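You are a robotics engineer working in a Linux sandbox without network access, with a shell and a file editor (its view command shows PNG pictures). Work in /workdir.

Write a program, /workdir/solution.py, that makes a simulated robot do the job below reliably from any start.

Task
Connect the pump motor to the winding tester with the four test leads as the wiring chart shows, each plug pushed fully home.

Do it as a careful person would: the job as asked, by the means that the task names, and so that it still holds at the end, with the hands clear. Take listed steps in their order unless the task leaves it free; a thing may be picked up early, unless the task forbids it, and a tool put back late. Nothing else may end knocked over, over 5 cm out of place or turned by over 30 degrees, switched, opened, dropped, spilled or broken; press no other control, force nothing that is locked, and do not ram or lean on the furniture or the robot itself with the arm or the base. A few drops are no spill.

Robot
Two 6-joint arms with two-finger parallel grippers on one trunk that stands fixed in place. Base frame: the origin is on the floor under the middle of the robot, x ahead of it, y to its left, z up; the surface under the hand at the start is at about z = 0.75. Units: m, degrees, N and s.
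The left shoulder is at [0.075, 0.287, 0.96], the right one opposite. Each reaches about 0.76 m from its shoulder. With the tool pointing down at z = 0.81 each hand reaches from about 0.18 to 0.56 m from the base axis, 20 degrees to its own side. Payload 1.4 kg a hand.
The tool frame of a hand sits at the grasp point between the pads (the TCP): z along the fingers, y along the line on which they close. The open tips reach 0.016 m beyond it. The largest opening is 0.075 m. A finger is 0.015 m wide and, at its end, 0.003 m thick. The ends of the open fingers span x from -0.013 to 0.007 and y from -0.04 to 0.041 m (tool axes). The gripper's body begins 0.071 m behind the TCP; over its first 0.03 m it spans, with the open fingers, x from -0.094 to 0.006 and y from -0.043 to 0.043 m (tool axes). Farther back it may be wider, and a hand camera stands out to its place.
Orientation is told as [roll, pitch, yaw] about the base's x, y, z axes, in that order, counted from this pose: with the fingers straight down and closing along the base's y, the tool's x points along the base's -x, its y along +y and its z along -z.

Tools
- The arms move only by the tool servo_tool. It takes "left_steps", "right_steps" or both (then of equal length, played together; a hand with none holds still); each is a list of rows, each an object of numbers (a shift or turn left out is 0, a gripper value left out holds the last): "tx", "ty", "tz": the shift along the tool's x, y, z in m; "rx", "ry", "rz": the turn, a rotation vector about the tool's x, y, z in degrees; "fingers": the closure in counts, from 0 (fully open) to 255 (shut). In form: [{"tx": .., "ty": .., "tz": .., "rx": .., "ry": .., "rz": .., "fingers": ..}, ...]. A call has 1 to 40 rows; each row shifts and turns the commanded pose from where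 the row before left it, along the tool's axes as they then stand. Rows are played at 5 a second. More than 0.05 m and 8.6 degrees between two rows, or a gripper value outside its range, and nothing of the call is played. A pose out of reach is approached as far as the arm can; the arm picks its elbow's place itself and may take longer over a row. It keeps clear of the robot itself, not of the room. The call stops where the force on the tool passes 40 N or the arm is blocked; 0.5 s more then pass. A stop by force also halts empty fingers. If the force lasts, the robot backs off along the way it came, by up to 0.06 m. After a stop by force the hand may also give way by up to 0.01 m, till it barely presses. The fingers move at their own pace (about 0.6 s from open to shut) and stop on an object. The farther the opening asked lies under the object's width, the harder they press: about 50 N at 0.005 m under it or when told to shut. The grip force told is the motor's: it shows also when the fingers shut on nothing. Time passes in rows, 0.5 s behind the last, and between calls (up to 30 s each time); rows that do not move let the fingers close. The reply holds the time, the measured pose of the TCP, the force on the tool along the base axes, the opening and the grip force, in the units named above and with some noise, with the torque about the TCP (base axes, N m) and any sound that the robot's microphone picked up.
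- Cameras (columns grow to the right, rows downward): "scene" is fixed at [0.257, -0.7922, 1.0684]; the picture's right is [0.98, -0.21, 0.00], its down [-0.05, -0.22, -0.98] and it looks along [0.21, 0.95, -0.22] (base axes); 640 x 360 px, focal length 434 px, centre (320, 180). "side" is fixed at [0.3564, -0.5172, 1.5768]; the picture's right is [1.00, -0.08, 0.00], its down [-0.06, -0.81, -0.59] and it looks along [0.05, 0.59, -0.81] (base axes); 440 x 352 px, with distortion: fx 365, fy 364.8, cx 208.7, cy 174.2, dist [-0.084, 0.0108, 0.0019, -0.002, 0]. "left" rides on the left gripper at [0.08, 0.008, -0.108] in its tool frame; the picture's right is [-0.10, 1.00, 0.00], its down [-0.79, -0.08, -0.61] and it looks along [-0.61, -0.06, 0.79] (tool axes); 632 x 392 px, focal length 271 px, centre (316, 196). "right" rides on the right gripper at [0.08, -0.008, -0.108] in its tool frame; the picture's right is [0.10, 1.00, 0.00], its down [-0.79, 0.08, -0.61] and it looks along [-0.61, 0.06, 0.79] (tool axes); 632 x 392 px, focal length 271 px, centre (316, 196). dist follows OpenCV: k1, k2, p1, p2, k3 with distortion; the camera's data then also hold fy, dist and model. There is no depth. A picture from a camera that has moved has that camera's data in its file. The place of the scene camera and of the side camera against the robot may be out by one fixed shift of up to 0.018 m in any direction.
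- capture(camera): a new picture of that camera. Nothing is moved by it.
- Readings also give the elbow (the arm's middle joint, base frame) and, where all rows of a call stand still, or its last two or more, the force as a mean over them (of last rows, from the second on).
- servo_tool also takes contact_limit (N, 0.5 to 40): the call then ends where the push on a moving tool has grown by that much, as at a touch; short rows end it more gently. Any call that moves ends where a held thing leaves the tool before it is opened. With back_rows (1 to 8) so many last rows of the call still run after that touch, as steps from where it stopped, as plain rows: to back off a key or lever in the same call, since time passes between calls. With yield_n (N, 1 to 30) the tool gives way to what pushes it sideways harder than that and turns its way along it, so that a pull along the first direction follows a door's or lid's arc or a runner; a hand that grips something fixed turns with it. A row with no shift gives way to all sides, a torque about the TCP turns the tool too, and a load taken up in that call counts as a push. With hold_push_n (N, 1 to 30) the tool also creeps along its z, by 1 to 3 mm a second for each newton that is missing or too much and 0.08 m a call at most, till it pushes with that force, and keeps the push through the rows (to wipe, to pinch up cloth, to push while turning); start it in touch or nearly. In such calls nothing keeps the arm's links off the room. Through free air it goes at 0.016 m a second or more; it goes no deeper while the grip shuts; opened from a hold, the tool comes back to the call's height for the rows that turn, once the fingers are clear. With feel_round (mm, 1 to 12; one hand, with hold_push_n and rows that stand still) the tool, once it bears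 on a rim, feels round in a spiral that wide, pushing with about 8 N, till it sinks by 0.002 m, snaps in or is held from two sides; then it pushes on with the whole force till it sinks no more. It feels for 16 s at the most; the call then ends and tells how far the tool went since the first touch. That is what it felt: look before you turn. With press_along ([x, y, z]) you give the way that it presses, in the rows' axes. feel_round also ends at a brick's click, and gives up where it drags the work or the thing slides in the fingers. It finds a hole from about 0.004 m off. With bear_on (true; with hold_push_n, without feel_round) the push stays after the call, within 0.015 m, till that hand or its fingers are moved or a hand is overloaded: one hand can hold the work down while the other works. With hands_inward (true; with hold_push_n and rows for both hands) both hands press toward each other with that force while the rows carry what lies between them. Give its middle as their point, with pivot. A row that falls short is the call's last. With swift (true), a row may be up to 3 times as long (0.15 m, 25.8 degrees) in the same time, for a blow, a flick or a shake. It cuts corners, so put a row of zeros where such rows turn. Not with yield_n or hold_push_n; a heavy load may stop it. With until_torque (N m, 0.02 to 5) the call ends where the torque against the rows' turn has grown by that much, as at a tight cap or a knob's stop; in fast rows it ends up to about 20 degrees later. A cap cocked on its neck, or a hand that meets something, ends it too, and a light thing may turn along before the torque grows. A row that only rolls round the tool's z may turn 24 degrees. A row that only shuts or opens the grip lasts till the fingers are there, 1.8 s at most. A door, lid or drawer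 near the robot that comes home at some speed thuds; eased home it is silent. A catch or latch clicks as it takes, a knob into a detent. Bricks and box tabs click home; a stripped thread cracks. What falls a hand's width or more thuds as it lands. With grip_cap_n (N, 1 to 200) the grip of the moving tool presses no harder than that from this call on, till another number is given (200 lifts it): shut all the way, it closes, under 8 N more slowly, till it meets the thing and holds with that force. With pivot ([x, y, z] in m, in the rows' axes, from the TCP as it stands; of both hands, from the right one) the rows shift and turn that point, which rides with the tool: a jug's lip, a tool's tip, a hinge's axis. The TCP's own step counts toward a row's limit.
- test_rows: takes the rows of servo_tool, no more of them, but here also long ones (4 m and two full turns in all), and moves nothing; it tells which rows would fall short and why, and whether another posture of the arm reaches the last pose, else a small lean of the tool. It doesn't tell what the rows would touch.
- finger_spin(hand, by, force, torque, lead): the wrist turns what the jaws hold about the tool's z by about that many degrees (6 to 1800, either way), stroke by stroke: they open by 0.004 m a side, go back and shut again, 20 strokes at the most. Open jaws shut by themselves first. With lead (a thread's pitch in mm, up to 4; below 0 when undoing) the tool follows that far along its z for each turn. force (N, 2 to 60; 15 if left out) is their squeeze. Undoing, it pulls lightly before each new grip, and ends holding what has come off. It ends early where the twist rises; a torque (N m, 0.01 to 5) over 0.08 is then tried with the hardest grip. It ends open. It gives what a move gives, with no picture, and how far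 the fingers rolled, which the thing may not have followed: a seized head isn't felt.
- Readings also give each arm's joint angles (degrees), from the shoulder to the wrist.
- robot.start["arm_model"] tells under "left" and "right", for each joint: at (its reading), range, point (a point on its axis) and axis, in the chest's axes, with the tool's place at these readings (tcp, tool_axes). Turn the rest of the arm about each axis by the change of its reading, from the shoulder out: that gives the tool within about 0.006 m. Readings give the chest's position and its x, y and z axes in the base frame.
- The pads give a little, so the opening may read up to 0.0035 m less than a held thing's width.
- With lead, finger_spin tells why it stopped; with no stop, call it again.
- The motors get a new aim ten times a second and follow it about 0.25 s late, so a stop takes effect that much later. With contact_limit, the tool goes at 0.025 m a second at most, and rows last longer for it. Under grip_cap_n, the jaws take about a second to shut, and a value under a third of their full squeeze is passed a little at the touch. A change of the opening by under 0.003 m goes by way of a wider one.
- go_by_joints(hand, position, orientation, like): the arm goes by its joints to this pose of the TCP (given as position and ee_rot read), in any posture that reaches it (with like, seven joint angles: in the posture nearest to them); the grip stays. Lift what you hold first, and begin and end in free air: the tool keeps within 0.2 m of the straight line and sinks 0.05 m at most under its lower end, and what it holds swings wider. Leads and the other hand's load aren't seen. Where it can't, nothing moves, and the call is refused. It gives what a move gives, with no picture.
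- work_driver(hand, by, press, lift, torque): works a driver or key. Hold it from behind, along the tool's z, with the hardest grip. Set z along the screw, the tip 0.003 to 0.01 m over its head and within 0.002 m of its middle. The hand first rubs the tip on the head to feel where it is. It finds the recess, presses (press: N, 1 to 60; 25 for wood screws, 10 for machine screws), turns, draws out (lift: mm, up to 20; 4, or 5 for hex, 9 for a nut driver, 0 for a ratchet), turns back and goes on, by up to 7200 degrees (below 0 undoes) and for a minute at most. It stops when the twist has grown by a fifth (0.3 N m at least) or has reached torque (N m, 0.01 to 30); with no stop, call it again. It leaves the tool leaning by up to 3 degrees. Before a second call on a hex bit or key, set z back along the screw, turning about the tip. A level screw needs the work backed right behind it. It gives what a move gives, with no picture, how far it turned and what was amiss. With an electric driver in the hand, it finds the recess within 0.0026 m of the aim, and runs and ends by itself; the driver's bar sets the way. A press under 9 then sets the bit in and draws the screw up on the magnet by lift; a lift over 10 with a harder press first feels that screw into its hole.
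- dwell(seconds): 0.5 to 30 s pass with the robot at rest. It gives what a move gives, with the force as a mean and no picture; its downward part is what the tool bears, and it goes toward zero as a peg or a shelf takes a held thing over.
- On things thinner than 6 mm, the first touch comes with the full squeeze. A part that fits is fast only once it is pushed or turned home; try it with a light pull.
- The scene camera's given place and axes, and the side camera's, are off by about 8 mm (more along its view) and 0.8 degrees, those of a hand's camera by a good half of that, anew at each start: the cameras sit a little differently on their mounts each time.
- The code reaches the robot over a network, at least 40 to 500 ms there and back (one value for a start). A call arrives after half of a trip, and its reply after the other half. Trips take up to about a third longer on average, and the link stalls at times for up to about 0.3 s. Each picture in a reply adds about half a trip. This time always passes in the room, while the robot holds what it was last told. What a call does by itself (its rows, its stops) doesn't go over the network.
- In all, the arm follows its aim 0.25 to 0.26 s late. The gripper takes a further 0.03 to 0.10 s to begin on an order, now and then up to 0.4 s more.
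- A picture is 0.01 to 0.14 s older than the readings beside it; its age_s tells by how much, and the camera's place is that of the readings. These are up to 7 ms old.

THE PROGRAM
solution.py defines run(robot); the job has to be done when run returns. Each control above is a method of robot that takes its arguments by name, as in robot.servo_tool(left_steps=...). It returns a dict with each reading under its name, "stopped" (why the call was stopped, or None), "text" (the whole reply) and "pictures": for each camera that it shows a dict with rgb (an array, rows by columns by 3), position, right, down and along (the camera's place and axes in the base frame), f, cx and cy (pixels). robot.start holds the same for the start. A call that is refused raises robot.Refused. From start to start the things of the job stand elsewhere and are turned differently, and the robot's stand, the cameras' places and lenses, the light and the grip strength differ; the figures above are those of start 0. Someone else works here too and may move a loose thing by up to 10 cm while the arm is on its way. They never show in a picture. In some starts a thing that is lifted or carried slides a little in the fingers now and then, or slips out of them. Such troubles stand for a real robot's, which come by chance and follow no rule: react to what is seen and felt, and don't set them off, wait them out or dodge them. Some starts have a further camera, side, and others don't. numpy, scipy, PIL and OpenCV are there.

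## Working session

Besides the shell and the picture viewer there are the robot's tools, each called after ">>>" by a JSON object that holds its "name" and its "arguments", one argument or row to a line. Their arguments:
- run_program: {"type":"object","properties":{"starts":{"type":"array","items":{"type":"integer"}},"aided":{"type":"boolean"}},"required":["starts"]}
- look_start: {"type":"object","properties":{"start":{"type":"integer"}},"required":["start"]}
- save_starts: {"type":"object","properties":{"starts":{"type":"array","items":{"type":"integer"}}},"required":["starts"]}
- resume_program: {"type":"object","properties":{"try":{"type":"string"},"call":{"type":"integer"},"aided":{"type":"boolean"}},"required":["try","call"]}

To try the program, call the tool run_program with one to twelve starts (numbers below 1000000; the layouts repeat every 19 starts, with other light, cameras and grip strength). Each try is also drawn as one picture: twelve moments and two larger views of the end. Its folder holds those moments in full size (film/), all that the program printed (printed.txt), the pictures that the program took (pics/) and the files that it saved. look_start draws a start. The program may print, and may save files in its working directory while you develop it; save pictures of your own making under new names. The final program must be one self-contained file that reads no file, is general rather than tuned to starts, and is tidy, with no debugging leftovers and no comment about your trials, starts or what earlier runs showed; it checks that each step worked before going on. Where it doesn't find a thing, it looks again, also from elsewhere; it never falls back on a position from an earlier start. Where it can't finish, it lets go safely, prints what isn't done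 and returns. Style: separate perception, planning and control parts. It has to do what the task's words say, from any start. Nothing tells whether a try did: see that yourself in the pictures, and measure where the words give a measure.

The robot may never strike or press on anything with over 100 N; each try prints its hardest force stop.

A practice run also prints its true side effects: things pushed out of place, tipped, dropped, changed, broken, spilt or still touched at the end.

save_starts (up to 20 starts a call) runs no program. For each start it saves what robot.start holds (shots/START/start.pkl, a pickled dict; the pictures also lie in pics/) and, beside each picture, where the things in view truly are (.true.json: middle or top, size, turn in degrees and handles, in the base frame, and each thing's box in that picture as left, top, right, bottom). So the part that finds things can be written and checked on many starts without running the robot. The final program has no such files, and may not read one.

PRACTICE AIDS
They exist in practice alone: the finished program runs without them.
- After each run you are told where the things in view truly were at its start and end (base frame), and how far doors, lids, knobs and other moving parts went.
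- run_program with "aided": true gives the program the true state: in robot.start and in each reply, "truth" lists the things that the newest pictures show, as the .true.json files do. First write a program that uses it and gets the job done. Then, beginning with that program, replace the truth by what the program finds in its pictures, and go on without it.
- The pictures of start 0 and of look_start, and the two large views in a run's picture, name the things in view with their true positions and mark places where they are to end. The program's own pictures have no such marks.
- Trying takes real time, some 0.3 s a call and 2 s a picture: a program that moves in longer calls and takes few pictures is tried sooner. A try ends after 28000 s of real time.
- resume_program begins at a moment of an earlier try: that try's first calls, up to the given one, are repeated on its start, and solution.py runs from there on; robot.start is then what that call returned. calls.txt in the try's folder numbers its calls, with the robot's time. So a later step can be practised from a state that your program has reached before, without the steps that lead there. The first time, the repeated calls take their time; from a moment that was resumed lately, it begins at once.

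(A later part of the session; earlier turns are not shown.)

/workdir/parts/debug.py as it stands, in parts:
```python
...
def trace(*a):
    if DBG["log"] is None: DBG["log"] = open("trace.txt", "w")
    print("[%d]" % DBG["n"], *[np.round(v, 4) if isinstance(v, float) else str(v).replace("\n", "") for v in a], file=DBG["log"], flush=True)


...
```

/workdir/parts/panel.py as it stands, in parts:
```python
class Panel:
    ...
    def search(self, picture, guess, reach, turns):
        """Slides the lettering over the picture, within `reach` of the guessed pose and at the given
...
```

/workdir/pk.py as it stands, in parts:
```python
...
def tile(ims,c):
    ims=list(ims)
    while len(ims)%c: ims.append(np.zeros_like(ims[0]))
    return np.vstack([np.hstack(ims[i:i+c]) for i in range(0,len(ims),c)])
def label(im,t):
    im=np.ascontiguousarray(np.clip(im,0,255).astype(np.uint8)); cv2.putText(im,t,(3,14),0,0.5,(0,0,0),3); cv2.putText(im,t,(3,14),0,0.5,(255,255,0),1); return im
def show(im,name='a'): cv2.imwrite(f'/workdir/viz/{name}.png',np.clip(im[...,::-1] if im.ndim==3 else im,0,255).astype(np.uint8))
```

```bash
cd /workdir; for r in 102 104 105 100 106 109; do echo == $r; grep -B4 "touch" runs/012_start$r/trace.txt | grep -E "contact_limit|touch" | sed -E "s/ +/ /g; s/\{'contact_limit': 14\}//; s/the commanded pose.*//" | cut -c1-200 | head -12; done
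```

```text
== 102
[28] servo ['left'] 5  t 35.1 [([0.36, 0.0672, 0.7677], [0.0, 0.7, 5.0], 0.03)] stopped in row 5 (left hand): the force on the tool changed by as much as was asked; the commanded p 
[29] servo ['left'] 2  t 36.3 [([0.3593, 0.0667, 0.7677], [1.8, -0.4, 0.4], 0.0303)] stopped in row 2 (left hand): the force on the tool changed by as much as was asked; the commanded p 
[29] touch [ 0.0767 -1.1773 8.3042]
[39] servo ['left'] 4  t 52.6 [([0.3593, 0.0672, 0.7667], [0.8, -0.7, 2.3], 0.03)] stopped in row 4 (left hand): the force on the tool changed by as much as was asked; the commanded p 
[40] servo ['left'] 2  t 53.8 [([0.3592, 0.0669, 0.7668], [0.7, 1.0, 3.7], 0.03)] stopped in row 2 (left hand): the force on the tool changed by as much as was asked; the commanded p 
[40] touch [-0.0382 -0.8685 7.4058]
[50] servo ['left'] 5  t 70.7 [([0.3594, 0.0671, 0.7672], [0.2, -0.4, 3.4], 0.03)] stopped in row 5 (left hand): the force on the tool changed by as much as was asked; the commanded p 
[51] servo ['left'] 2  t 71.9 [([0.3595, 0.0666, 0.7677], [-0.7, 0.2, 3.1], 0.03)] stopped in row 2 (left hand): the force on the tool changed by as much as was asked; the commanded p 
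[51] touch [ 0.2798 -0.6986 8.3152]
[61] servo ['left'] 4  t 88.3 [([0.3591, 0.0675, 0.7672], [0.2, 0.9, 2.5], 0.0303)] stopped in row 4 (left hand): the force on the tool changed by as much as was asked; the commanded p 
[62] servo ['left'] 2  t 89.5 [([0.3595, 0.0673, 0.7677], [0.2, -0.4, 2.9], 0.0303)] stopped in row 2 (left hand): the force on the tool changed by as much as was asked; the commanded p 
[62] touch [ 0.2682 -0.5604 8.3282]
== 104
[28] servo ['left'] 4  t 34.0 [([0.3236, 0.1267, 0.7742], [0.5, 0.4, 0.6], 0.03)] stopped in row 4 (left hand): the force on the tool changed by as much as was asked; the commanded p 
[29] servo ['left'] 2  t 35.2 [([0.3225, 0.1259, 0.7743], [0.5, 1.7, 1.5], 0.0302)] stopped in row 2 (left hand): the force on the tool changed by as much as was asked; the commanded p 
[29] touch [-2.0344 -1.4887 6.0939]
[39] servo ['left'] 4  t 50.7 [([0.3237, 0.1257, 0.7744], [1.1, 0.7, -0.3], 0.0295)] stopped in row 4 (left hand): the force on the tool changed by as much as was asked; the commanded p 
[40] servo ['left'] 2  t 52.0 [([0.3232, 0.1255, 0.7744], [2.1, 0.2, 0.8], 0.0295)] stopped in row 2 (left hand): the force on the tool changed by as much as was asked; the commanded p 
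[40] touch [-1.3201 -1.9167 6.1179]
[51] servo ['left'] 4  t 68.4 [([0.3228, 0.1257, 0.7745], [0.9, -0.1, -1.0], 0.0298)] stopped in row 4 (left hand): the force on the tool changed by as much as was asked; the commanded p 
[52] servo ['left'] 2  t 69.6 [([0.323, 0.1255, 0.7745], [1.4, 0.5, -1.4], 0.0298)] stopped in row 2 (left hand): the force on the tool changed by as much as was asked; the commanded p 
[52] touch [-1.649 -1.3969 6.3098]
[62] servo ['left'] 4  t 85.5 [([0.323, 0.1247, 0.7745], [1.1, 1.1, -0.2], 0.03)] stopped in row 4 (left hand): the force on the tool changed by as much as was asked; the commanded p 
[63] servo ['left'] 2  t 86.8 [([0.3224, 0.1251, 0.7742], [0.8, 1.3, 1.1], 0.03)] stopped in row 2 (left hand): the force on the tool changed by as much as was asked; the commanded p 
[63] touch [-2.0872 -2.0703 6.0099]
== 105
[29] servo ['left'] 4  t 42.3 [([0.3121, 0.032, 0.7718], [0.8, 0.2, 0.6], 0.0306)] stopped in row 4 (left hand): the force on the tool changed by as much as was asked; the commanded p 
[30] servo ['left'] 2  t 43.8 [([0.312, 0.0319, 0.7717], [0.4, 0.9, 1.4], 0.0304)] stopped in row 2 (left hand): the force on the tool changed by as much as was asked; the commanded p 
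[30] touch [-1.811 -1.4204 6.7795]
[40] servo ['left'] 4  t 61.9 [([0.3137, 0.0322, 0.7716], [-0.6, 0.5, 0.8], 0.0301)] stopped in row 4 (left hand): the force on the tool changed by as much as was asked; the commanded p 
[41] servo ['left'] 2  t 63.3 [([0.3117, 0.0314, 0.7718], [1.0, 0.0, 1.5], 0.0301)] stopped in row 2 (left hand): the force on the tool changed by as much as was asked; the commanded p 
[41] touch [-2.2009 -1.6464 6.872 ]
[51] servo ['left'] 4  t 81.8 [([0.3127, 0.0328, 0.7716], [1.4, 0.2, 1.3], 0.0306)] stopped in row 4 (left hand): the force on the tool changed by as much as was asked; the commanded p 
[52] servo ['left'] 2  t 83.2 [([0.3126, 0.0328, 0.7718], [2.1, 1.1, -0.9], 0.0306)] stopped in row 2 (left hand): the force on the tool changed by as much as was asked; the commanded p 
[52] touch [-1.4946 -0.6065 6.9037]
[62] servo ['left'] 4  t 101.5 [([0.3125, 0.0317, 0.7717], [0.7, -0.3, -0.4], 0.0301)] stopped in row 4 (left hand): the force on the tool changed by as much as was asked; the commanded p 
[63] servo ['left'] 2  t 102.9 [([0.3114, 0.0314, 0.7717], [1.2, 0.8, 0.3], 0.0301)] stopped in row 2 (left hand): the force on the tool changed by as much as was asked; the commanded p 
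[63] touch [-2.1273 -1.361 6.7929]
== 100
[28] servo ['left'] 4  t 32.8 [([0.3545, 0.1538, 0.7721], [-0.6, 1.4, 0.4], 0.0301)] stopped in row 4 (left hand): the force on the tool changed by as much as was asked; the commanded p 
[29] servo ['left'] 2  t 33.8 [([0.3542, 0.1542, 0.7705], [-1.0, 3.4, 8.5], 0.0301)] 
[29] touch [-0.653 -1.1725 2.6091]
[66] servo ['left'] 4  t 84.5 [([0.3034, 0.16, 0.774], [2.0, 1.5, 0.3], 0.0304)] stopped in row 4 (left hand): the force on the tool changed by as much as was asked; the commanded p ['stops so far: 1'
[67] servo ['left'] 2  t 85.4 [([0.3034, 0.1601, 0.7735], [-0.2, 3.7, 7.6], 0.0304)] ['stops so far: 1']
[67] touch [-0.7835 -0.9148 4.0112]
[102] servo ['left'] 4  t 132.1 [([0.4357, 0.1274, 0.7679], [-2.3, 1.4, 5.1], 0.0297)] ['stops so far: 1']
[102] touch [-0.0137 -0.6573 2.6562]
== 106
[28] servo ['left'] 4  t 39.9 [([0.3608, 0.1065, 0.7666], [0.9, 0.5, -1.2], 0.0304)] stopped in row 4 (left hand): the force on the tool changed by as much as was asked; the commanded p 
[29] servo ['left'] 2  t 41.1 [([0.3605, 0.1065, 0.7652], [-3.1, 6.4, 9.0], 0.0301)] 
[29] touch [-1.1948 -1.2762 2.3089]
[65] servo ['left'] 5  t 101.1 [([0.3151, 0.0984, 0.7692], [2.0, 2.8, 0.2], 0.0298)] stopped in row 5 (left hand): the force on the tool changed by as much as was asked; the commanded p 
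[66] servo ['left'] 2  t 102.3 [([0.3153, 0.0986, 0.7686], [-0.1, 4.3, 6.7], 0.0298)] 
[66] touch [-0.4664 -1.343 3.1179]
[108] servo ['left'] 5  t 162.8 [([0.4022, 0.1344, 0.7663], [-2.7, 4.7, 7.4], 0.0298)] 
[108] touch [ 0.2911 -1.0248 2.892 ]
== 109
[28] servo ['left'] 5  t 37.6 [([0.4255, 0.1151, 0.7716], [-1.4, 3.8, 9.8], 0.0297)] 
[28] touch [-0.1557 -0.7758 2.8799]
[63] servo ['left'] 4  t 93.8 [([0.3856, 0.1187, 0.7738], [0.7, -0.2, 2.7], 0.0303)] stopped in row 4 (left hand): the force on the tool changed by as much as was asked; the commanded p 
[64] servo ['left'] 2  t 95.2 [([0.3848, 0.1192, 0.7738], [0.0, 0.8, 4.1], 0.0303)] stopped in row 2 (left hand): the force on the tool changed by as much as was asked; the commanded p 
[64] touch [ 0.0489 -0.3636 6.1736]
[74] servo ['left'] 4  t 111.4 [([0.3863, 0.1183, 0.7755], [0.0, -0.2, 3.8], 0.0303)] stopped in row 4 (left hand): the force on the tool changed by as much as was asked; the commanded p 
[75] servo ['left'] 2  t 112.9 [([0.3866, 0.1184, 0.7746], [1.0, 2.3, 1.2], 0.0303)] stopped in row 2 (left hand): the force on the tool changed by as much as was asked; the commanded p 
[75] touch [ 1.7048 -1.0465 6.9585]
[85] servo ['left'] 4  t 130.0 [([0.4392, 0.1816, 0.7799], [-1.3, -0.1, 0.6], 0.0303)] stopped in row 4 (left hand): the force on the tool changed by as much as was asked; the commanded p 
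[86] servo ['left'] 3  t 131.7 [([0.4392, 0.1811, 0.7794], [0.6, 0.2, -0.1], 0.0303)] stopped in row 3 (left hand): the force on the tool changed by as much as was asked; the commanded p 
[86] touch [-2.0407 -2.9079 11.315 ]
[97] servo ['left'] 4  t 150.0 [([0.4391, 0.1833, 0.7792], [0.0, 1.1, -0.7], 0.0303)] stopped in row 4 (left hand): the force on the tool changed by as much as was asked; the commanded p 
```

```bash
cd /workdir; for r in $(seq 100 111); do echo -n "$r: "; grep -E "STEP|touch" runs/012_start$r/trace.txt | python3 -c "
import sys,re
for l in sys.stdin:
    if 'STEP' in l:
        h='L' if ' left ' in l else 'R'; v=re.findall(r'\[([^\]]*)\]',l); p=v[1].split(); g=v[2].replace('.','').split(); a=float(l.split(']')[2].split('[')[0])
    else:
        z=float(l.split('[')[2].strip(' ]\n').split()[2]); print('%s(%.0f|%s,%s)%.1f'%(h,a,g[0],g[1],z),end=' ')
print()"; done
```

```text
100: L(-96|33,0)2.6 L(-125|33,0)4.0 L(-81|33,0)2.7 
101: R(-94|27,0)3.7 L(-97|33,0)3.4 L(-121|33,0)5.7 L(-121|33,0)5.5 L(-121|33,0)4.6 
102: L(-88|33,0)8.3 L(-88|33,0)7.4 L(-88|33,0)8.3 L(-88|33,0)8.3 L(-94|33,0)2.9 L(-88|33,0)4.4 L(-122|33,0)4.5 
103: L(-105|33,0)6.0 L(-105|33,0)8.8 L(-105|33,0)5.8 L(-105|33,0)8.4 R(-54|33,0)5.4 R(-54|33,0)5.4 R(-105|27,10)4.8 R(-102|30,0)3.4 R(-88|30,0)5.2 R(-89|30,0)5.2 L(-120|30,10)4.1 R(-47|33,0)4.2 L(-143|33,0)5.4 L(-143|33,0)5.4 L(-143|33,0)5.6 R(-143|15,0)4.4 R(-115|15,0)3.2 R(-112|30,0)4.3 
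104: L(-96|33,0)6.1 L(-95|33,0)6.1 L(-95|33,0)6.3 L(-95|33,0)6.0 L(-93|33,0)3.8 L(-95|33,0)6.1 L(-96|33,0)3.8 L(-126|33,0)4.5 
105: L(-95|33,0)6.8 L(-95|33,0)6.9 L(-95|33,0)6.9 L(-95|33,0)6.8 L(-121|33,0)8.4 L(-121|33,0)7.9 L(-95|33,0)6.9 L(-94|33,0)6.8 L(-95|33,0)7.0 L(-95|33,0)6.8 R(-121|27,0)2.9 L(-96|15,0)1.9 R(-88|30,10)1.8 L(-122|15,0)1.9 L(-127|15,0)2.1 L(-120|15,0)1.9 L(-124|15,0)2.1 L(-122|15,0)1.8 L(-136|15,0)2.3 L(-122|15,0)2.2 L(-136|15,0)2.4 L(-122|15,0)2.4 L(-137|15,0)2.0 L(-122|15,0)2.1 L(-136|15,0)2.2 L(-125|15,0)2.0 R(-119|27,10)1.8 
106: L(-80|33,0)2.3 L(-126|33,0)3.1 L(-97|33,0)2.9 
107: L(-97|33,0)4.0 L(-125|33,0)7.1 L(-129|33,0)7.5 L(-59|33,0)5.9 L(-59|33,0)5.6 L(-129|33,0)7.5 L(-130|33,0)7.3 L(-58|15,0)4.6 L(-87|33,0)6.5 L(-53|15,0)4.4 L(-96|33,0)8.8 L(-135|30,0)5.0 L(-135|30,0)4.9 R(-128|30,0)2.9 L(-81|33,0)4.2 
108: L(-93|33,0)3.7 L(-137|33,0)3.1 L(-93|33,0)2.4 
109: L(-99|33,0)2.9 L(-112|33,0)6.2 L(-112|33,0)7.0 L(-102|33,0)11.3 L(-102|33,0)10.2 L(-113|33,0)3.9 L(-102|33,0)3.4 
110: L(-96|33,0)5.9 L(-96|33,0)6.3 L(-96|33,0)6.4 L(-96|33,0)6.1 L(-92|33,0)1.3 L(-96|33,0)5.4 L(-95|33,0)2.6 L(-92|33,0)2.5 
111: L(-110|33,0)4.0 L(-101|33,0)3.6 L(-130|15,0)7.0 L(-132|15,0)4.3 L(-136|33,0)3.4 
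```

```bash
cd /workdir; cat > ev.py <<'EOF'
import re,sys,glob,numpy as np
np.set_printoptions(precision=1,suppress=True,linewidth=200,sign=' ',floatmode='fixed')
def vecs(l): return [np.array([float(x) for x in v.replace(',',' ').split()]) for v in re.findall(r'\[([-\d\.e+ ,]+)\]',l)[1:]]
def steps(run):
    cur=None
    for l in open(f'runs/{run}/trace.txt'):
        m=re.match(r'\[(\d+)\] +(\w+)',l)
        if not m: continue
        if m[2]=='STEP':
            if cur: yield cur
            k=re.search(r"\('(\w+)', '(\w+)'\) (\w+)",l); v=vecs(l)
            cur=dict(run=run,n=int(m[1]),end=(k[1],k[2]),hand=k[3],grasp=v[1],place=v[0],ev=[])
        elif cur: cur['ev'].append((int(m[1]),m[2],l))
    if cur: yield cur
def runs(p): return sorted(d.split('/')[-1] for d in glob.glob(f'runs/{p}*'))
EOF
cat > t31.py <<'EOF'
from ev import *
for r in runs(sys.argv[1]):
    for s in steps(r):
        L=[e for e in s['ev'] if e[1]=='locate' and 'tip' in e[2]]
        if not L: continue
        t=vecs([e for e in s['ev'] if e[1]=='touch'][0][2])[0]; v=vecs(L[0][2]); a=[e for e in s['ev'] if e[1]=='anchor'][:2]
        print(r[-3:],'%3d'%L[0][0],s['end'][0][0]+s['end'][1][0],s['hand'][0],s['grasp'].astype(int),'touch %.1f'%t[2],'gap %.1f'%(1000*float(L[0][2].split()[2])),'moved',v[3][:3],np.degrees(v[3][3:5]/1000),'seen',np.round(v[2]*100).astype(int),'anch',[x[2].split()[4][:4] for x in a],'drift',vecs(a[0][2])[0][:3])
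EOF
python t31.py 012
```

```text
100  36 rm l [ 33   0   0] touch 2.6 gap 13.6 moved [ 0.2 -2.8 -0.1] [-0.2  1.3] seen [ 97  99  29  98] anch ['0.97', '0.96'] drift [-1.2 -2.6  0.4]
100  74 rt l [ 33   0   0] touch 4.0 gap 13.6 moved [ 0.2 -4.1 -0.7] [ 4.3  0.1] seen [  98  100   39   99] anch ['0.96', '0.95'] drift [-1.5 -1.2 -1.2]
100 109 ym l [ 33   0   0] touch 2.7 gap 14.0 moved [ 0.2 -2.5  0.9] [ 0.5  0.3] seen [  99  100   32  100] anch ['0.97', '0.95'] drift [-0.4 -2.0  0.7]
101  35 rm r [ 27   0   8] touch 3.7 gap 13.6 moved [ 0.3 -2.9 -0.7] [-2.2  0.4] seen [ 97  98  35  97] anch ['0.97', '0.96'] drift [ 3.9 -0.3  3.1]
101  78 ym l [33  0 -8] touch 3.4 gap 13.6 moved [ 0.4 -3.3 -2.0] [ 5.1  0.9] seen [  98  100   34  100] anch ['0.95', '0.95'] drift [-1.3 -3.5  1.9]
101 171 rt l [ 33   0   0] touch 4.6 gap 13.6 moved [ 0.4 -2.4 -0.9] [ 1.7  1.1] seen [  97   98   38  100] anch ['0.96', '0.94'] drift [ 1.2  1.6 -1.8]
102  79 ym l [ 33   0   0] touch 2.9 gap 14.1 moved [-0.2 -2.6 -0.8] [ 1.5 -1.3] seen [ 99  99  32  98] anch ['0.98', '0.95'] drift [-1.1 -2.1  1.0]
102 112 rm l [33  0 -8] touch 4.4 gap 13.7 moved [-0.2 -4.7 -2.4] [ 6.4 -0.8] seen [ 98  98  30  96] anch ['0.97', '0.95'] drift [-0.7 -1.7  0.8]
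102 147 rt l [ 33   0   0] touch 4.5 gap 13.7 moved [-0.0 -3.5  0.5] [ 6.2 -0.4] seen [  97  100   40  100] anch ['0.97', '0.95'] drift [-1.3 -0.5 -2.4]
103 103 rm r [ 27  10   8] touch 4.8 gap 12.2 moved [-0.1  0.3 -2.8] [-14.3   4.7] seen [ 97  98  52  86] anch ['0.95', '0.96'] drift [-1.3 -1.9  0.3]
103 127 rm r [ 30   0   8] touch 3.4 gap 13.4 moved [ 1.8 -0.1 -1.5] [-19.1   6.9] seen [ 99  85  39  83] anch ['0.96', '0.96'] drift [-0.1 -2.8  0.5]
103 171 ym l [ 30  10  16] touch 4.1 gap 12.2 moved [-0.3 -6.6  0.7] [ 0.8  1.3] seen [ 74  99  36  94] anch ['0.96', '0.95'] drift [-0.2 -1.3 -1.2]
103 207 rm r [ 33   0   0] touch 4.2 gap 12.2 moved [-0.2 -3.1  0.8] [ 1.3 -1.1] seen [ 96  98  43  93] anch ['0.95', '0.95'] drift [-0.6 -0.9 -0.5]
103 355 rt r [ 30   0   8] touch 4.3 gap 13.8 moved [ 0.4 -4.7 -0.3] [ 0.6  1.9] seen [  98  100   27  100] anch ['0.96', '0.94'] drift [-0.3  1.5 -0.5]
104  80 ym l [ 33   0   0] touch 3.8 gap 13.7 moved [-0.0 -4.7 -0.7] [ 7.7 -0.3] seen [  98  100   39   99] anch ['0.97', '0.94'] drift [-0.7 -2.1  0.4]
104 125 rm l [ 33   0   0] touch 3.8 gap 13.7 moved [ 0.3 -3.2 -0.7] [ 1.7  1.9] seen [ 95  99  35  98] anch ['0.97', '0.95'] drift [-0.2 -1.7  0.1]
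104 170 rt l [ 33   0   0] touch 4.5 gap 13.7 moved [ 0.3 -4.9 -1.4] [ 6.3  1.0] seen [ 96  98  20  99] anch ['0.96', '0.93'] drift [-1.0 -0.5 -2.0]
105 150 ym r [ 27   0   8] touch 2.9 gap 13.6 moved [ 0.2 -3.8  0.0] [ 2.3  0.4] seen [  99  100   36   99] anch ['0.96', '0.96'] drift [-2.7  0.1  0.3]
105 199 rm r [ 30  10  16] touch 1.8 gap 13.2 moved [-0.2 -3.0  1.4] [ 4.4  0.1] seen [  96   99   39  100] anch ['0.96', '0.96'] drift [-0.5 -0.3  1.1]
105 433 rt r [ 27  10  16] touch 1.8 gap 11.9 moved [ 0.2 -2.7  0.3] [ 2.4  0.0] seen [  94   97   42  100] anch ['0.97', '0.92'] drift [-0.4  1.4 -1.4]
106  36 rm l [33  0 -8] touch 2.3 gap 13.6 moved [ 0.1 -3.6  0.4] [ 6.8 -0.1] seen [  97  100   28  100] anch ['0.96', '0.96'] drift [-0.4 -2.4  0.0]
106  73 rt l [ 33   0   0] touch 3.1 gap 13.6 moved [ 0.2 -3.7 -0.2] [ 1.6  0.9] seen [  98  100   43   84] anch ['0.95', '0.95'] drift [-1.3  0.8 -4.5]
106 115 ym l [ 33   0   0] touch 2.9 gap 13.6 moved [-0.0 -2.7  0.1] [ 1.9  0.4] seen [  99  100   40  100] anch ['0.96', '0.92'] drift [-0.3 -1.4  0.8]
107  36 rm l [ 33   0   0] touch 4.0 gap 13.3 moved [-0.5 -4.6 -1.1] [ 0.1 -0.7] seen [ 95  98  31  74] anch ['0.97', '0.96'] drift [-1.1 -1.9  0.4]
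107 217 rt r [ 30   0   8] touch 2.9 gap 13.7 moved [ 0.0 -6.3  0.3] [ 8.1  0.2] seen [  97  100   36   92] anch ['0.96', '0.93'] drift [-0.4  1.1  1.2]
107 253 ym l [ 33   0 -16] touch 4.2 gap 13.7 moved [ 0.3 -2.4  0.8] [-0.5  0.4] seen [ 96  99  36  99] anch ['0.96', '0.89'] drift [-0.9 -2.1  0.2]
108  35 rm l [33  0 -8] touch 3.7 gap 13.8 moved [ 0.2 -3.7  1.0] [ 3.4 -0.6] seen [  98  100   40   99] anch ['0.97', '0.95'] drift [-0.4 -0.4  0.2]
108  77 rm l [ 33   0   0] touch 3.1 gap 13.8 moved [-0.1 -5.7 -2.7] [35.3 -1.8] seen [ 92  99  40  82] anch ['0.97', '0.95'] drift [ 0.2 -0.1  0.3]
108 123 ym l [33  0 -8] touch 2.4 gap 13.8 moved [ 0.6 -3.1  1.5] [ 6.9  0.6] seen [ 100  100   51   99] anch ['0.95', '0.91'] drift [-0.2  0.4  0.1]
109  35 rm l [ 33   0   0] touch 2.9 gap 13.8 moved [ 0.3 -1.3  3.2] [-4.4  0.8] seen [  99  100   35   99] anch ['0.96', '0.95'] drift [-0.2 -2.1  0.7]
109 115 rt l [ 33   0   0] touch 3.9 gap 13.8 moved [ 0.4 -5.1 -0.1] [ 7.5  1.8] seen [  96  100   38   99] anch ['0.95', '0.93'] drift [-1.5 -1.7 -1.1]
109 155 ym l [ 33   0   8] touch 3.4 gap 14.1 moved [-0.1 -3.5  0.8] [ 0.9 -0.4] seen [  99   99   30  100] anch ['0.96', '0.94'] drift [-0.0 -1.7  0.9]
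110  79 ym l [ 33   0   0] touch 1.3 gap 14.1 moved [ 0.1 -3.8  0.1] [ 6.9  0.3] seen [ 99  99  39  97] anch ['0.98', '0.96'] drift [-1.6 -2.0  1.1]
110 133 rm l [ 33   0   0] touch 2.6 gap 13.7 moved [-0.1 -4.0 -0.1] [ 7.7 -1.7] seen [  95  100   39   97] anch ['0.97', '0.96'] drift [-1.2 -2.4  0.7]
110 168 rt l [ 33   0   0] touch 2.5 gap 13.7 moved [-0.2 -3.8  1.1] [ 4.4 -0.5] seen [ 98  99  41  98] anch ['0.96', '0.96'] drift [-0.9  1.2 -3.1]
111  36 rm l [ 33   0   0] touch 4.0 gap 13.6 moved [-0.2 -5.4  0.6] [ 2.7 -0.2] seen [  97  100   36   98] anch ['0.97', '0.95'] drift [-1.5 -1.9  0.2]
111  95 rt l [ 33   0   0] touch 3.6 gap 13.6 moved [-0.1 -5.2 -0.7] [ 7.6 -0.2] seen [  99  100   21   97] anch ['0.96', '0.94'] drift [-0.6  0.7 -1.5]
111 159 ym l [ 33   0   0] touch 3.4 gap 12.1 moved [ 0.5 -0.7  0.2] [ 5.3 -0.0] seen [  98   97   37  100] anch ['0.96', '0.87'] drift [-0.5 -1.7  0.6]
```

```bash
cd /workdir; cat > t32.py <<'EOF'
import cv2,glob,sys,pk,numpy as np
ims=[]
for a in sys.argv[1:]:
    r,n=a.split(':'); f=glob.glob(f'runs/{r}/ov_%03d_*.jpg'%int(n))[0]; ims.append(pk.label(pk.rgb(f),a))
w=max(i.shape[1] for i in ims); ims=[np.pad(i,((0,0),(0,w-i.shape[1]),(0,0))) for i in ims]
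pk.show(pk.tile(ims,2 if w>500 else 4))
EOF
python t32.py 012_start100:36 012_start104:170 012_start111:36 012_start107:217 012_start103:127 012_start108:77
```

```text
(no output)
```

View /workdir/viz/a.png

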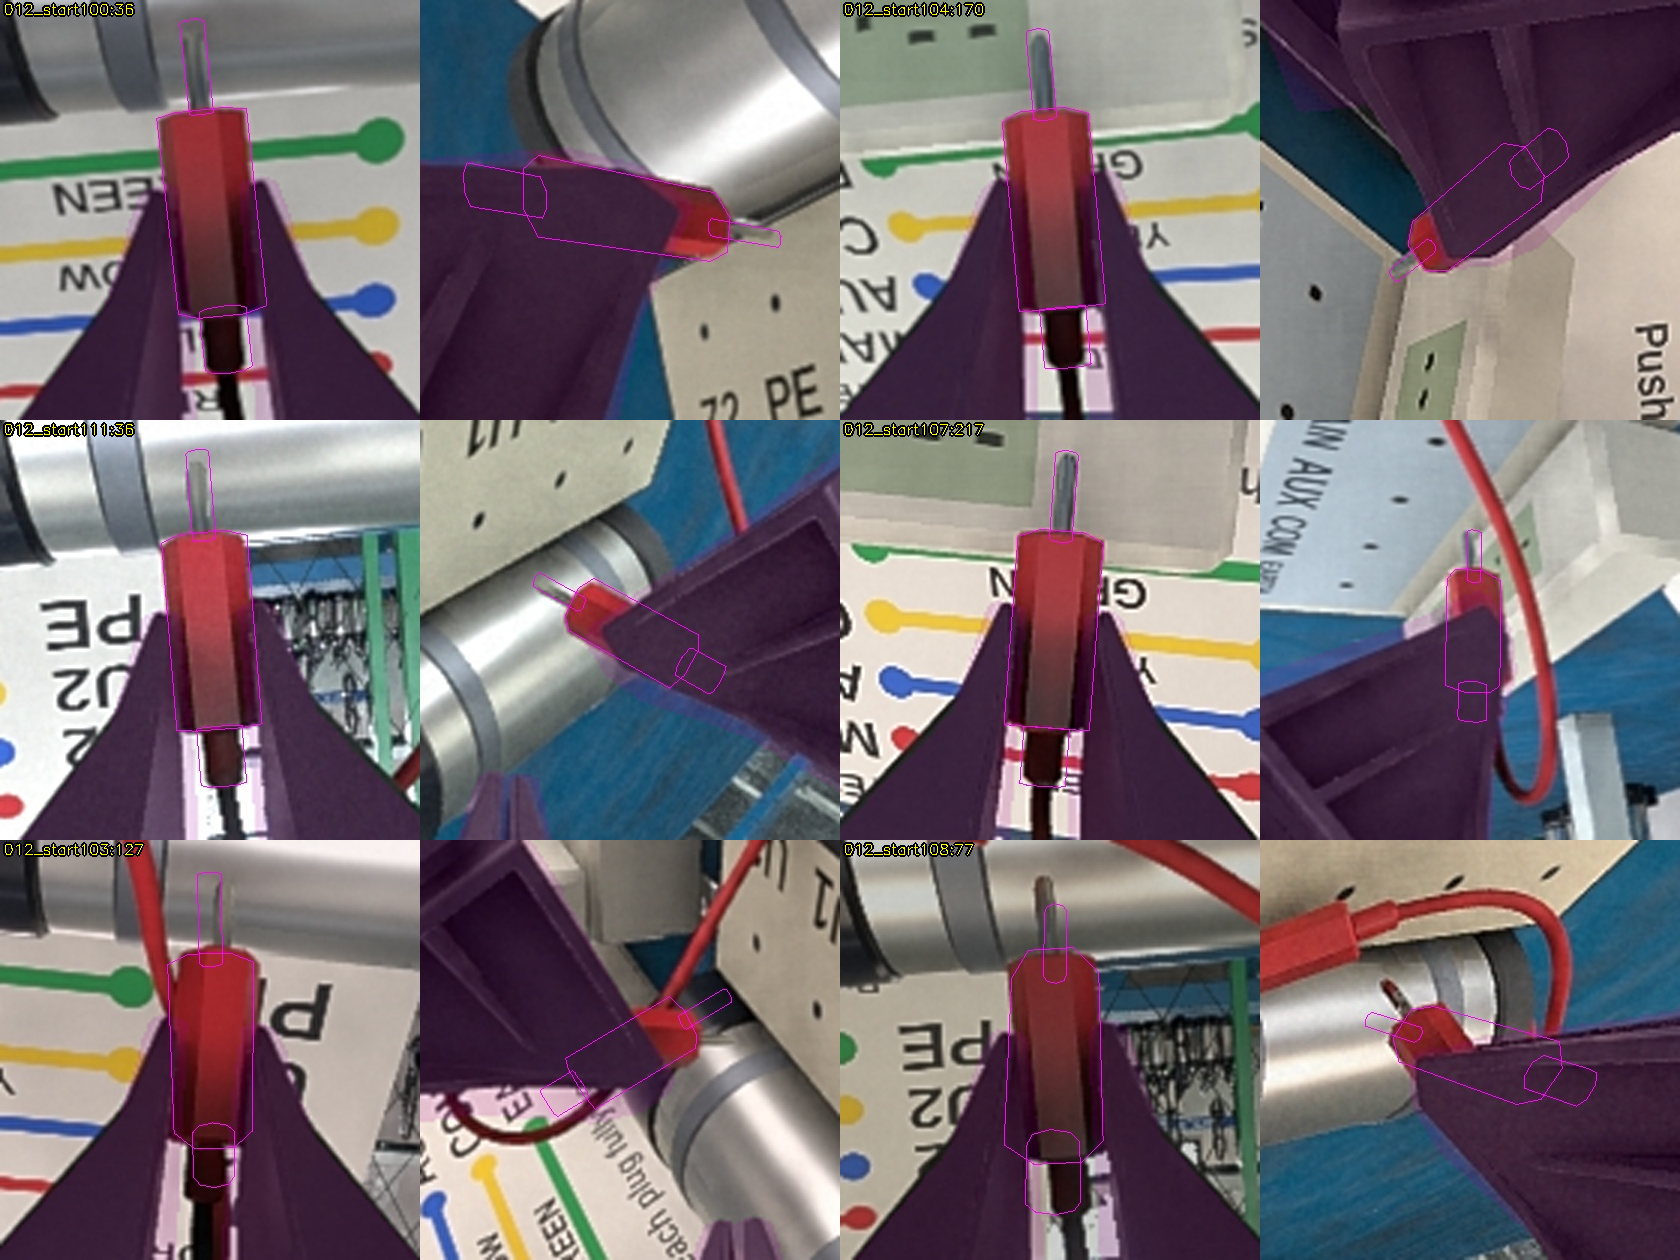

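```bash
cd /workdir; cat > t33.py <<'EOF'
from ev import *
for r in runs(sys.argv[1]):
    for s in steps(r):
        ev=s['ev']
        for i,e in enumerate(ev):
            if e[1]!='CAUGHT': continue
            loc=vecs(ev[i-1][2]); out=f"{r[-3:]} {e[0]:3d} {s['end'][0][0]}{s['end'][1][0]} {s['hand'][0]} tip{loc[0]} tilt{np.degrees(loc[1][:2])}"
            for f in ev[i+1:]:
                if f[1]=='pushed':
                    v=vecs(f[2]); w=f[2].split(); out+=f"\n      {w[2]}{'!' if w[3]=='True' else ' '} d{v[0]} rot{v[1]} F{v[2] if len(v)>2 else ''}"
                if f[1]=='eased': v=vecs(f[2]); out+=f" | eased d{v[0]} F{v[1] if len(v)>1 else ''}"
                if f[1]=='locate' and 'tip' in f[2]: v=vecs(f[2]); out+=f"\n      end tip{v[0]} tilt{np.degrees(v[1][:2])} moved{v[3][:3]}{np.degrees(v[3][3:5]/1000)}"
                if f[1]=='seat': v=vecs(f[2]); out+=f" seat{v[0]} {np.array(f[2].split()[-2:],float)*100}"; break
            if len(sys.argv)<3 or r[-3:] in sys.argv[2:]: print(out)
EOF
python t33.py 012 100 101 103 104 107 108 | sed 's/\[ /[/g; s/  */ /g'
```

```text
100 45 rm l tip[0.6 0.1 -2.7] tilt[-0.5 -0.6]
 10 d[-3.3 0.5 -5.0] rot[0.1 0.6 -0.1] F[5.5 -0.4 3.2]
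 17 d[-7.4 1.9 -13.3] rot[0.0 1.1 -0.2] F[8.3 -1.1 6.7]
 23 d[-9.5 2.6 -18.8] rot[-0.2 0.4 -0.2] F[10.7 -1.6 11.8]
 28! d[-11.9 2.8 -26.4] rot[-0.5 0.8 -0.2] F[11.4 -1.5 16.6] | eased d[-2.3 1.0 -14.2] F
 end tip[ 0.3 0.2 -14.7] tilt[2.5 -1.6] moved[0.0 0.1 -2.0][-0.4 -0.0] seat[-0.7 -1.1 -0.3] [100.0 97.0]
100 83 rt l tip[-0.8 0.7 -5.0] tilt[-2.9 -0.0]
 10 d[-2.2 -0.2 -7.9] rot[-0.8 0.7 -0.5] F[3.2 -1.4 3.9]
 17! d[-5.3 0.0 -18.0] rot[-0.6 0.7 -0.5] F[1.2 -0.5 12.8] | eased d[-2.1 -1.0 -12.1] F[2.9 -0.8 -4.4]
 end tip[-1.1 0.1 -16.9] tilt[-3.7 -1.6] moved[0.1 -0.7 0.7][-6.6 0.3] seat[-0.9 -0.3 -1.4] [100.0 99.4]
100 117 ym l tip[-0.4 -0.4 -4.8] tilt[-2.1 -1.9]
 10 d[-1.4 0.0 -8.2] rot[-0.1 1.1 -0.2] F[-0.0 -0.2 8.9]
 17! d[-4.4 0.0 -16.6] rot[-0.0 1.3 -0.2] F[-4.2 0.4 19.1] | eased d[-1.1 -0.6 -10.9] F[0.2 -0.0 0.5]
 end tip[-0.3 -0.0 -16.3] tilt[-1.3 -1.4] moved[0.1 0.4 -0.2][-2.1 1.4] seat[-0.6 -1.3 0.3] [99.9 98.5]
101 44 rm r tip[0.8 0.2 -3.2] tilt[7.2 0.3]
 10 d[-0.2 0.2 -4.4] rot[0.1 -0.3 -0.0] F[-1.1 -0.6 11.1]
 17 d[-1.0 -1.4 -9.0] rot[-0.6 -0.3 -0.0] F[-3.5 -1.1 19.6]
 23 d[-3.1 -3.3 -16.1] rot[-0.6 0.1 -0.1] F[-0.5 0.1 23.0]
 28 d[-4.3 -4.1 -20.5] rot[-0.1 -0.5 -0.1] F[-4.5 -1.3 32.9] | eased d[0.8 -1.4 -1.4] F[-1.1 0.3 3.9]
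 end tip[3.0 0.0 -4.4] tilt[11.8 2.7] moved[0.1 3.1 1.5][9.2 -0.5] seat[-1.4 -0.6 -3.6] [100.0 17.1]
101 103 ym l tip[2.0 -0.4 -4.2] tilt[1.5 -0.7]
 10 d[-3.1 -1.6 -6.5] rot[-0.2 1.0 -0.0] F[3.2 -1.1 5.2]
 17 d[-6.2 -1.0 -12.5] rot[0.4 0.8 -0.1] F[ 0.3 0.3 16.6]
 23! d[-9.0 0.5 -20.0] rot[0.4 0.7 0.0] F[2.1 -1.0 20.8] | eased d[-2.6 -1.4 -10.8] F[2.2 -0.8 -1.0]
 end tip[ 0.4 0.1 -15.4] tilt[0.0 0.3] moved[-0.1 0.5 -0.0][-1.8 -0.8] seat[-0.5 0.1 -0.5] [100.0 98.4]
101 180 rt l tip[0.3 1.5 -3.5] tilt[1.3 -0.2]
 10 d[-1.8 -1.4 -8.4] rot[-0.7 0.9 -0.5] F[2.3 -1.0 5.2]
 17 d[-3.8 -1.6 -17.5] rot[-0.0 1.3 -0.5] F[ 1.6 0.5 14.5]
 23! d[-6.1 -0.1 -26.4] rot[0.8 1.0 -0.1] F[ 0.7 0.8 21.7] | eased d[-1.4 -1.8 -15.1] F[2.3 -2.9 1.1]
 end tip[ 2.6 -0.2 -15.9] tilt[7.2 -0.5] moved[0.0 -1.1 -0.2][2.9 -0.2] seat[-0.4 -0.2 -1.5] [100.0 98.7]
103 180 ym l tip[0.7 -0.3 -3.4] tilt[0.4 -1.8]
 10 d[-1.8 0.3 -4.5] rot[0.3 0.4 -0.4] F[-4.8 0.2 12.7]
 17 d[-5.1 0.8 -14.1] rot[0.5 1.1 -0.8] F[0.1 -0.3 15.7]
 23! d[-8.7 1.9 -22.2] rot[0.0 1.1 -0.8] F[2.4 -1.7 20.2] | eased d[-3.7 -1.3 -12.3] F[3.0 -0.7 -2.1]
 end tip[ 0.1 -1.2 -14.9] tilt[4.2 -2.8] moved[-1.3 -2.0 -0.8][3.7 0.8] seat[-0.5 -0.4 -0.4] [100.0 98.4]
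103 266 rm r tip[3.1 0.5 -2.8] tilt[6.4 1.1]
 10 d[-0.7 -0.0 -7.3] rot[0.5 0.2 0.1] F[3.7 1.2 4.4]
 17 d[-2.9 -1.1 -14.1] rot[-0.1 0.1 -0.1] F[0.7 -0.0 15.9]
 23 d[-5.2 -3.7 -20.6] rot[-0.6 -0.0 -0.1] F[-1.1 -0.8 23.7]
 28 d[-6.8 -5.3 -27.9] rot[-0.9 0.0 -0.1] F[-1.1 -1.3 29.3] | eased d[-1.1 -0.8 -11.7] F[0.7 0.7 2.0]
 end tip[ 5.0 2.7 -21.2] tilt[8.5 4.0] moved[-1.6 -1.1 8.8][4.9 -4.2] seat[-0.3 1.4 -2.9] [100.0 71.9]
103 363 rt r tip[-0.3 0.5 -4.8] tilt[-0.5 2.2]
 10 d[-2.6 0.6 -7.9] rot[0.4 1.0 -0.1] F[4.4 1.3 4.2]
 17! d[-5.3 -0.1 -18.0] rot[0.2 1.4 0.1] F[ 1.6 0.3 13.7] | eased d[-1.1 0.3 -12.1] F[1.7 1.1 -1.2]
 end tip[-0.6 1.1 -16.7] tilt[0.4 2.3] moved[-0.2 0.6 0.0][-0.8 -1.6] seat[-0.8 1.5 -1.6] [100.0 96.3]
104 87 ym l tip[2.8 0.8 -3.1] tilt[3.0 0.5]
 10 d[-3.1 -0.7 -8.6] rot[0.2 0.5 -0.3] F[3.5 -0.8 6.1]
 17! d[-6.2 -1.2 -17.9] rot[-0.0 0.7 -0.4] F[3.9 -0.9 11.5] | eased d[-2.1 -1.4 -11.5] F[2.5 -0.4 -2.8]
 end tip[ 1.4 -0.0 -15.7] tilt[3.7 -0.6] moved[-0.1 -0.4 -0.3][2.8 0.3] seat[-0.5 -0.4 -0.7] [100.0 99.1]
104 142 rm l tip[0.9 -0.6 -2.7] tilt[4.9 0.9]
 10 d[-2.9 0.5 -6.4] rot[-0.1 0.5 0.3] F[5.4 0.0 4.8]
 17 d[-6.6 0.7 -15.1] rot[-0.2 1.1 0.2] F[10.5 -0.6 7.0]
 23! d[-8.6 0.5 -22.5] rot[-0.4 0.5 0.1] F[12.0 -1.9 13.9] | eased d[-1.7 0.1 -11.4] F[13.4 -0.3 -11.2]
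 end tip[-0.5 -0.7 -14.1] tilt[4.1 0.3] moved[-0.1 0.1 -0.2][1.8 -1.1] seat[-0.4 -0.1 -0.5] [100.0 99.5]
104 187 rt l tip[-2.4 -0.8 -4.1] tilt[-2.5 2.1]
 10 d[-2.2 0.5 -5.2] rot[0.3 0.6 -0.4] F[-2.5 0.2 12.9]
 17 d[-5.6 1.9 -11.0] rot[0.9 1.1 -0.5] F[-3.3 0.4 21.2]
 23 d[-8.4 3.3 -18.7] rot[0.8 0.9 -0.4] F[-0.9 -1.5 25.7]
 28 d[-9.8 4.1 -22.5] rot[0.8 -0.0 -0.2] F[-4.5 -0.7 36.0] | eased d[-0.6 0.8 -5.6] F[0.6 0.2 2.9]
 end tip[1.0 -0.5 -7.4] tilt[0.9 -1.0] moved[-0.1 0.4 0.2][-2.7 -0.2] seat[-0.4 -1.2 8.1] [100.0 98.6]
107 45 rm l tip[-0.2 -0.3 -4.1] tilt[-1.2 -1.3]
 10 d[-2.2 -0.3 -7.8] rot[0.2 0.5 -0.4] F[3.7 -0.6 5.0]
 17! d[-6.4 -0.6 -18.3] rot[0.3 1.0 -0.4] F[4.4 -0.8 10.9] | eased d[-1.5 -1.3 -11.7] F[5.5 -0.5 -4.4]
 end tip[-0.3 -0.3 -16.1] tilt[-0.6 -1.7] moved[0.1 0.4 -0.1][-1.9 1.4] seat[-0.6 -1.2 0.1] [100.0 97.2]
107 225 rt r tip[-0.2 -0.4 -4.0] tilt[-0.6 0.8]
 10 d[-1.3 1.7 -8.9] rot[0.7 0.5 0.2] F[3.9 0.9 4.9]
 17 d[-3.4 1.5 -15.4] rot[-0.2 0.4 0.2] F[-1.4 -1.4 18.5]
 23! d[-6.8 0.2 -26.5] rot[-0.8 1.3 0.4] F[0.2 -0.6 23.8] | eased d[ 0.4 0.1 -14.2] F[-2.8 -0.4 5.8]
 end tip[ 1.8 0.2 -16.5] tilt[2.7 0.7] moved[-0.3 0.2 0.1][-1.8 -1.2] seat[-0.2 0.2 -2.1] [100.0 91.8]
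107 271 ym l tip[3.1 -0.9 -2.9] tilt[3.6 0.1]
 10 d[-2.0 -0.4 -4.5] rot[0.1 0.4 0.1] F[-8.0 1.2 16.9]
 17 d[-5.4 0.0 -11.0] rot[0.6 0.6 0.1] F[-5.9 0.9 22.0]
 23 d[-8.8 2.0 -16.5] rot[0.6 0.4 0.2] F[-8.9 1.3 30.5]
 28 d[2.4 0.4 -2.6] rot[-0.3 -4.2 1.1] F
 end tip[9.3 -0.7 -3.8] tilt[8.7 -1.1] moved[0.2 -0.9 -0.1][4.4 1.3] seat[2.0 -0.1 4.2] [100.0 83.3]
108 43 rm l tip[1.6 0.7 -2.8] tilt[0.4 -0.5]
 10 d[-1.4 1.2 -4.3] rot[0.2 0.0 -0.1] F[-2.5 0.6 13.1]
 17 d[-4.6 3.4 -10.1] rot[0.8 0.3 0.1] F[-5.7 1.0 22.8]
 23 d[-7.4 5.1 -17.5] rot[0.5 0.4 -0.1] F[-3.1 -1.0 25.3]
 28 d[3.2 0.5 -2.6] rot[-1.9 -4.4 1.0] F[-8.0 -0.3 40.1]
 end tip[9.6 -1.1 -2.2] tilt[11.0 -0.7] moved[-0.3 -0.2 -0.5][6.8 -1.3] seat[0.9 -0.8 0.6] [100.0 14.9]
108 95 rm l tip[-2.6 -0.9 -3.9] tilt[-6.0 0.7]
 10 d[-1.8 -0.2 -3.6] rot[0.6 0.4 -0.0] F[-0.7 1.2 9.3]
 17 d[-3.9 0.7 -6.7] rot[0.8 0.2 -0.1] F[-1.4 0.5 20.8]
 23 d[-6.0 2.7 -12.0] rot[0.9 0.4 -0.1] F[0.8 -0.0 25.9]
 28 d[-3.6 3.0 -19.9] rot[0.4 -0.2 -0.1] F[2.8 -1.0 27.7] | eased d[ 4.0 1.9 -10.4] F[1.9 -0.9 1.8]
 end tip[-7.1 1.4 -8.6] tilt[-16.0 1.9] moved[0.6 7.3 -4.8][-18.2 0.7] seat[-4.1 4.3 -2.7] [100.0 63.1]
108 132 ym l tip[0.5 0.1 -4.4] tilt[-1.4 0.1]
 10 d[-2.1 -0.4 -8.0] rot[-0.4 0.9 -0.1] F[0.8 -0.4 8.9]
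 17 d[-5.7 0.8 -14.7] rot[-0.0 1.2 -0.2] F[-1.3 0.1 18.7]
 23! d[-8.6 2.6 -24.2] rot[0.2 0.9 -0.1] F[0.1 -1.2 23.3] | eased d[-2.4 -0.3 -11.6] F[-0.3 -0.5 1.8]
 end tip[-1.4 0.8 -15.9] tilt[-4.4 0.9] moved[-0.5 0.9 0.4][-6.5 -1.5] seat[-0.8 0.0 0.6] [97.7 98.8]
```

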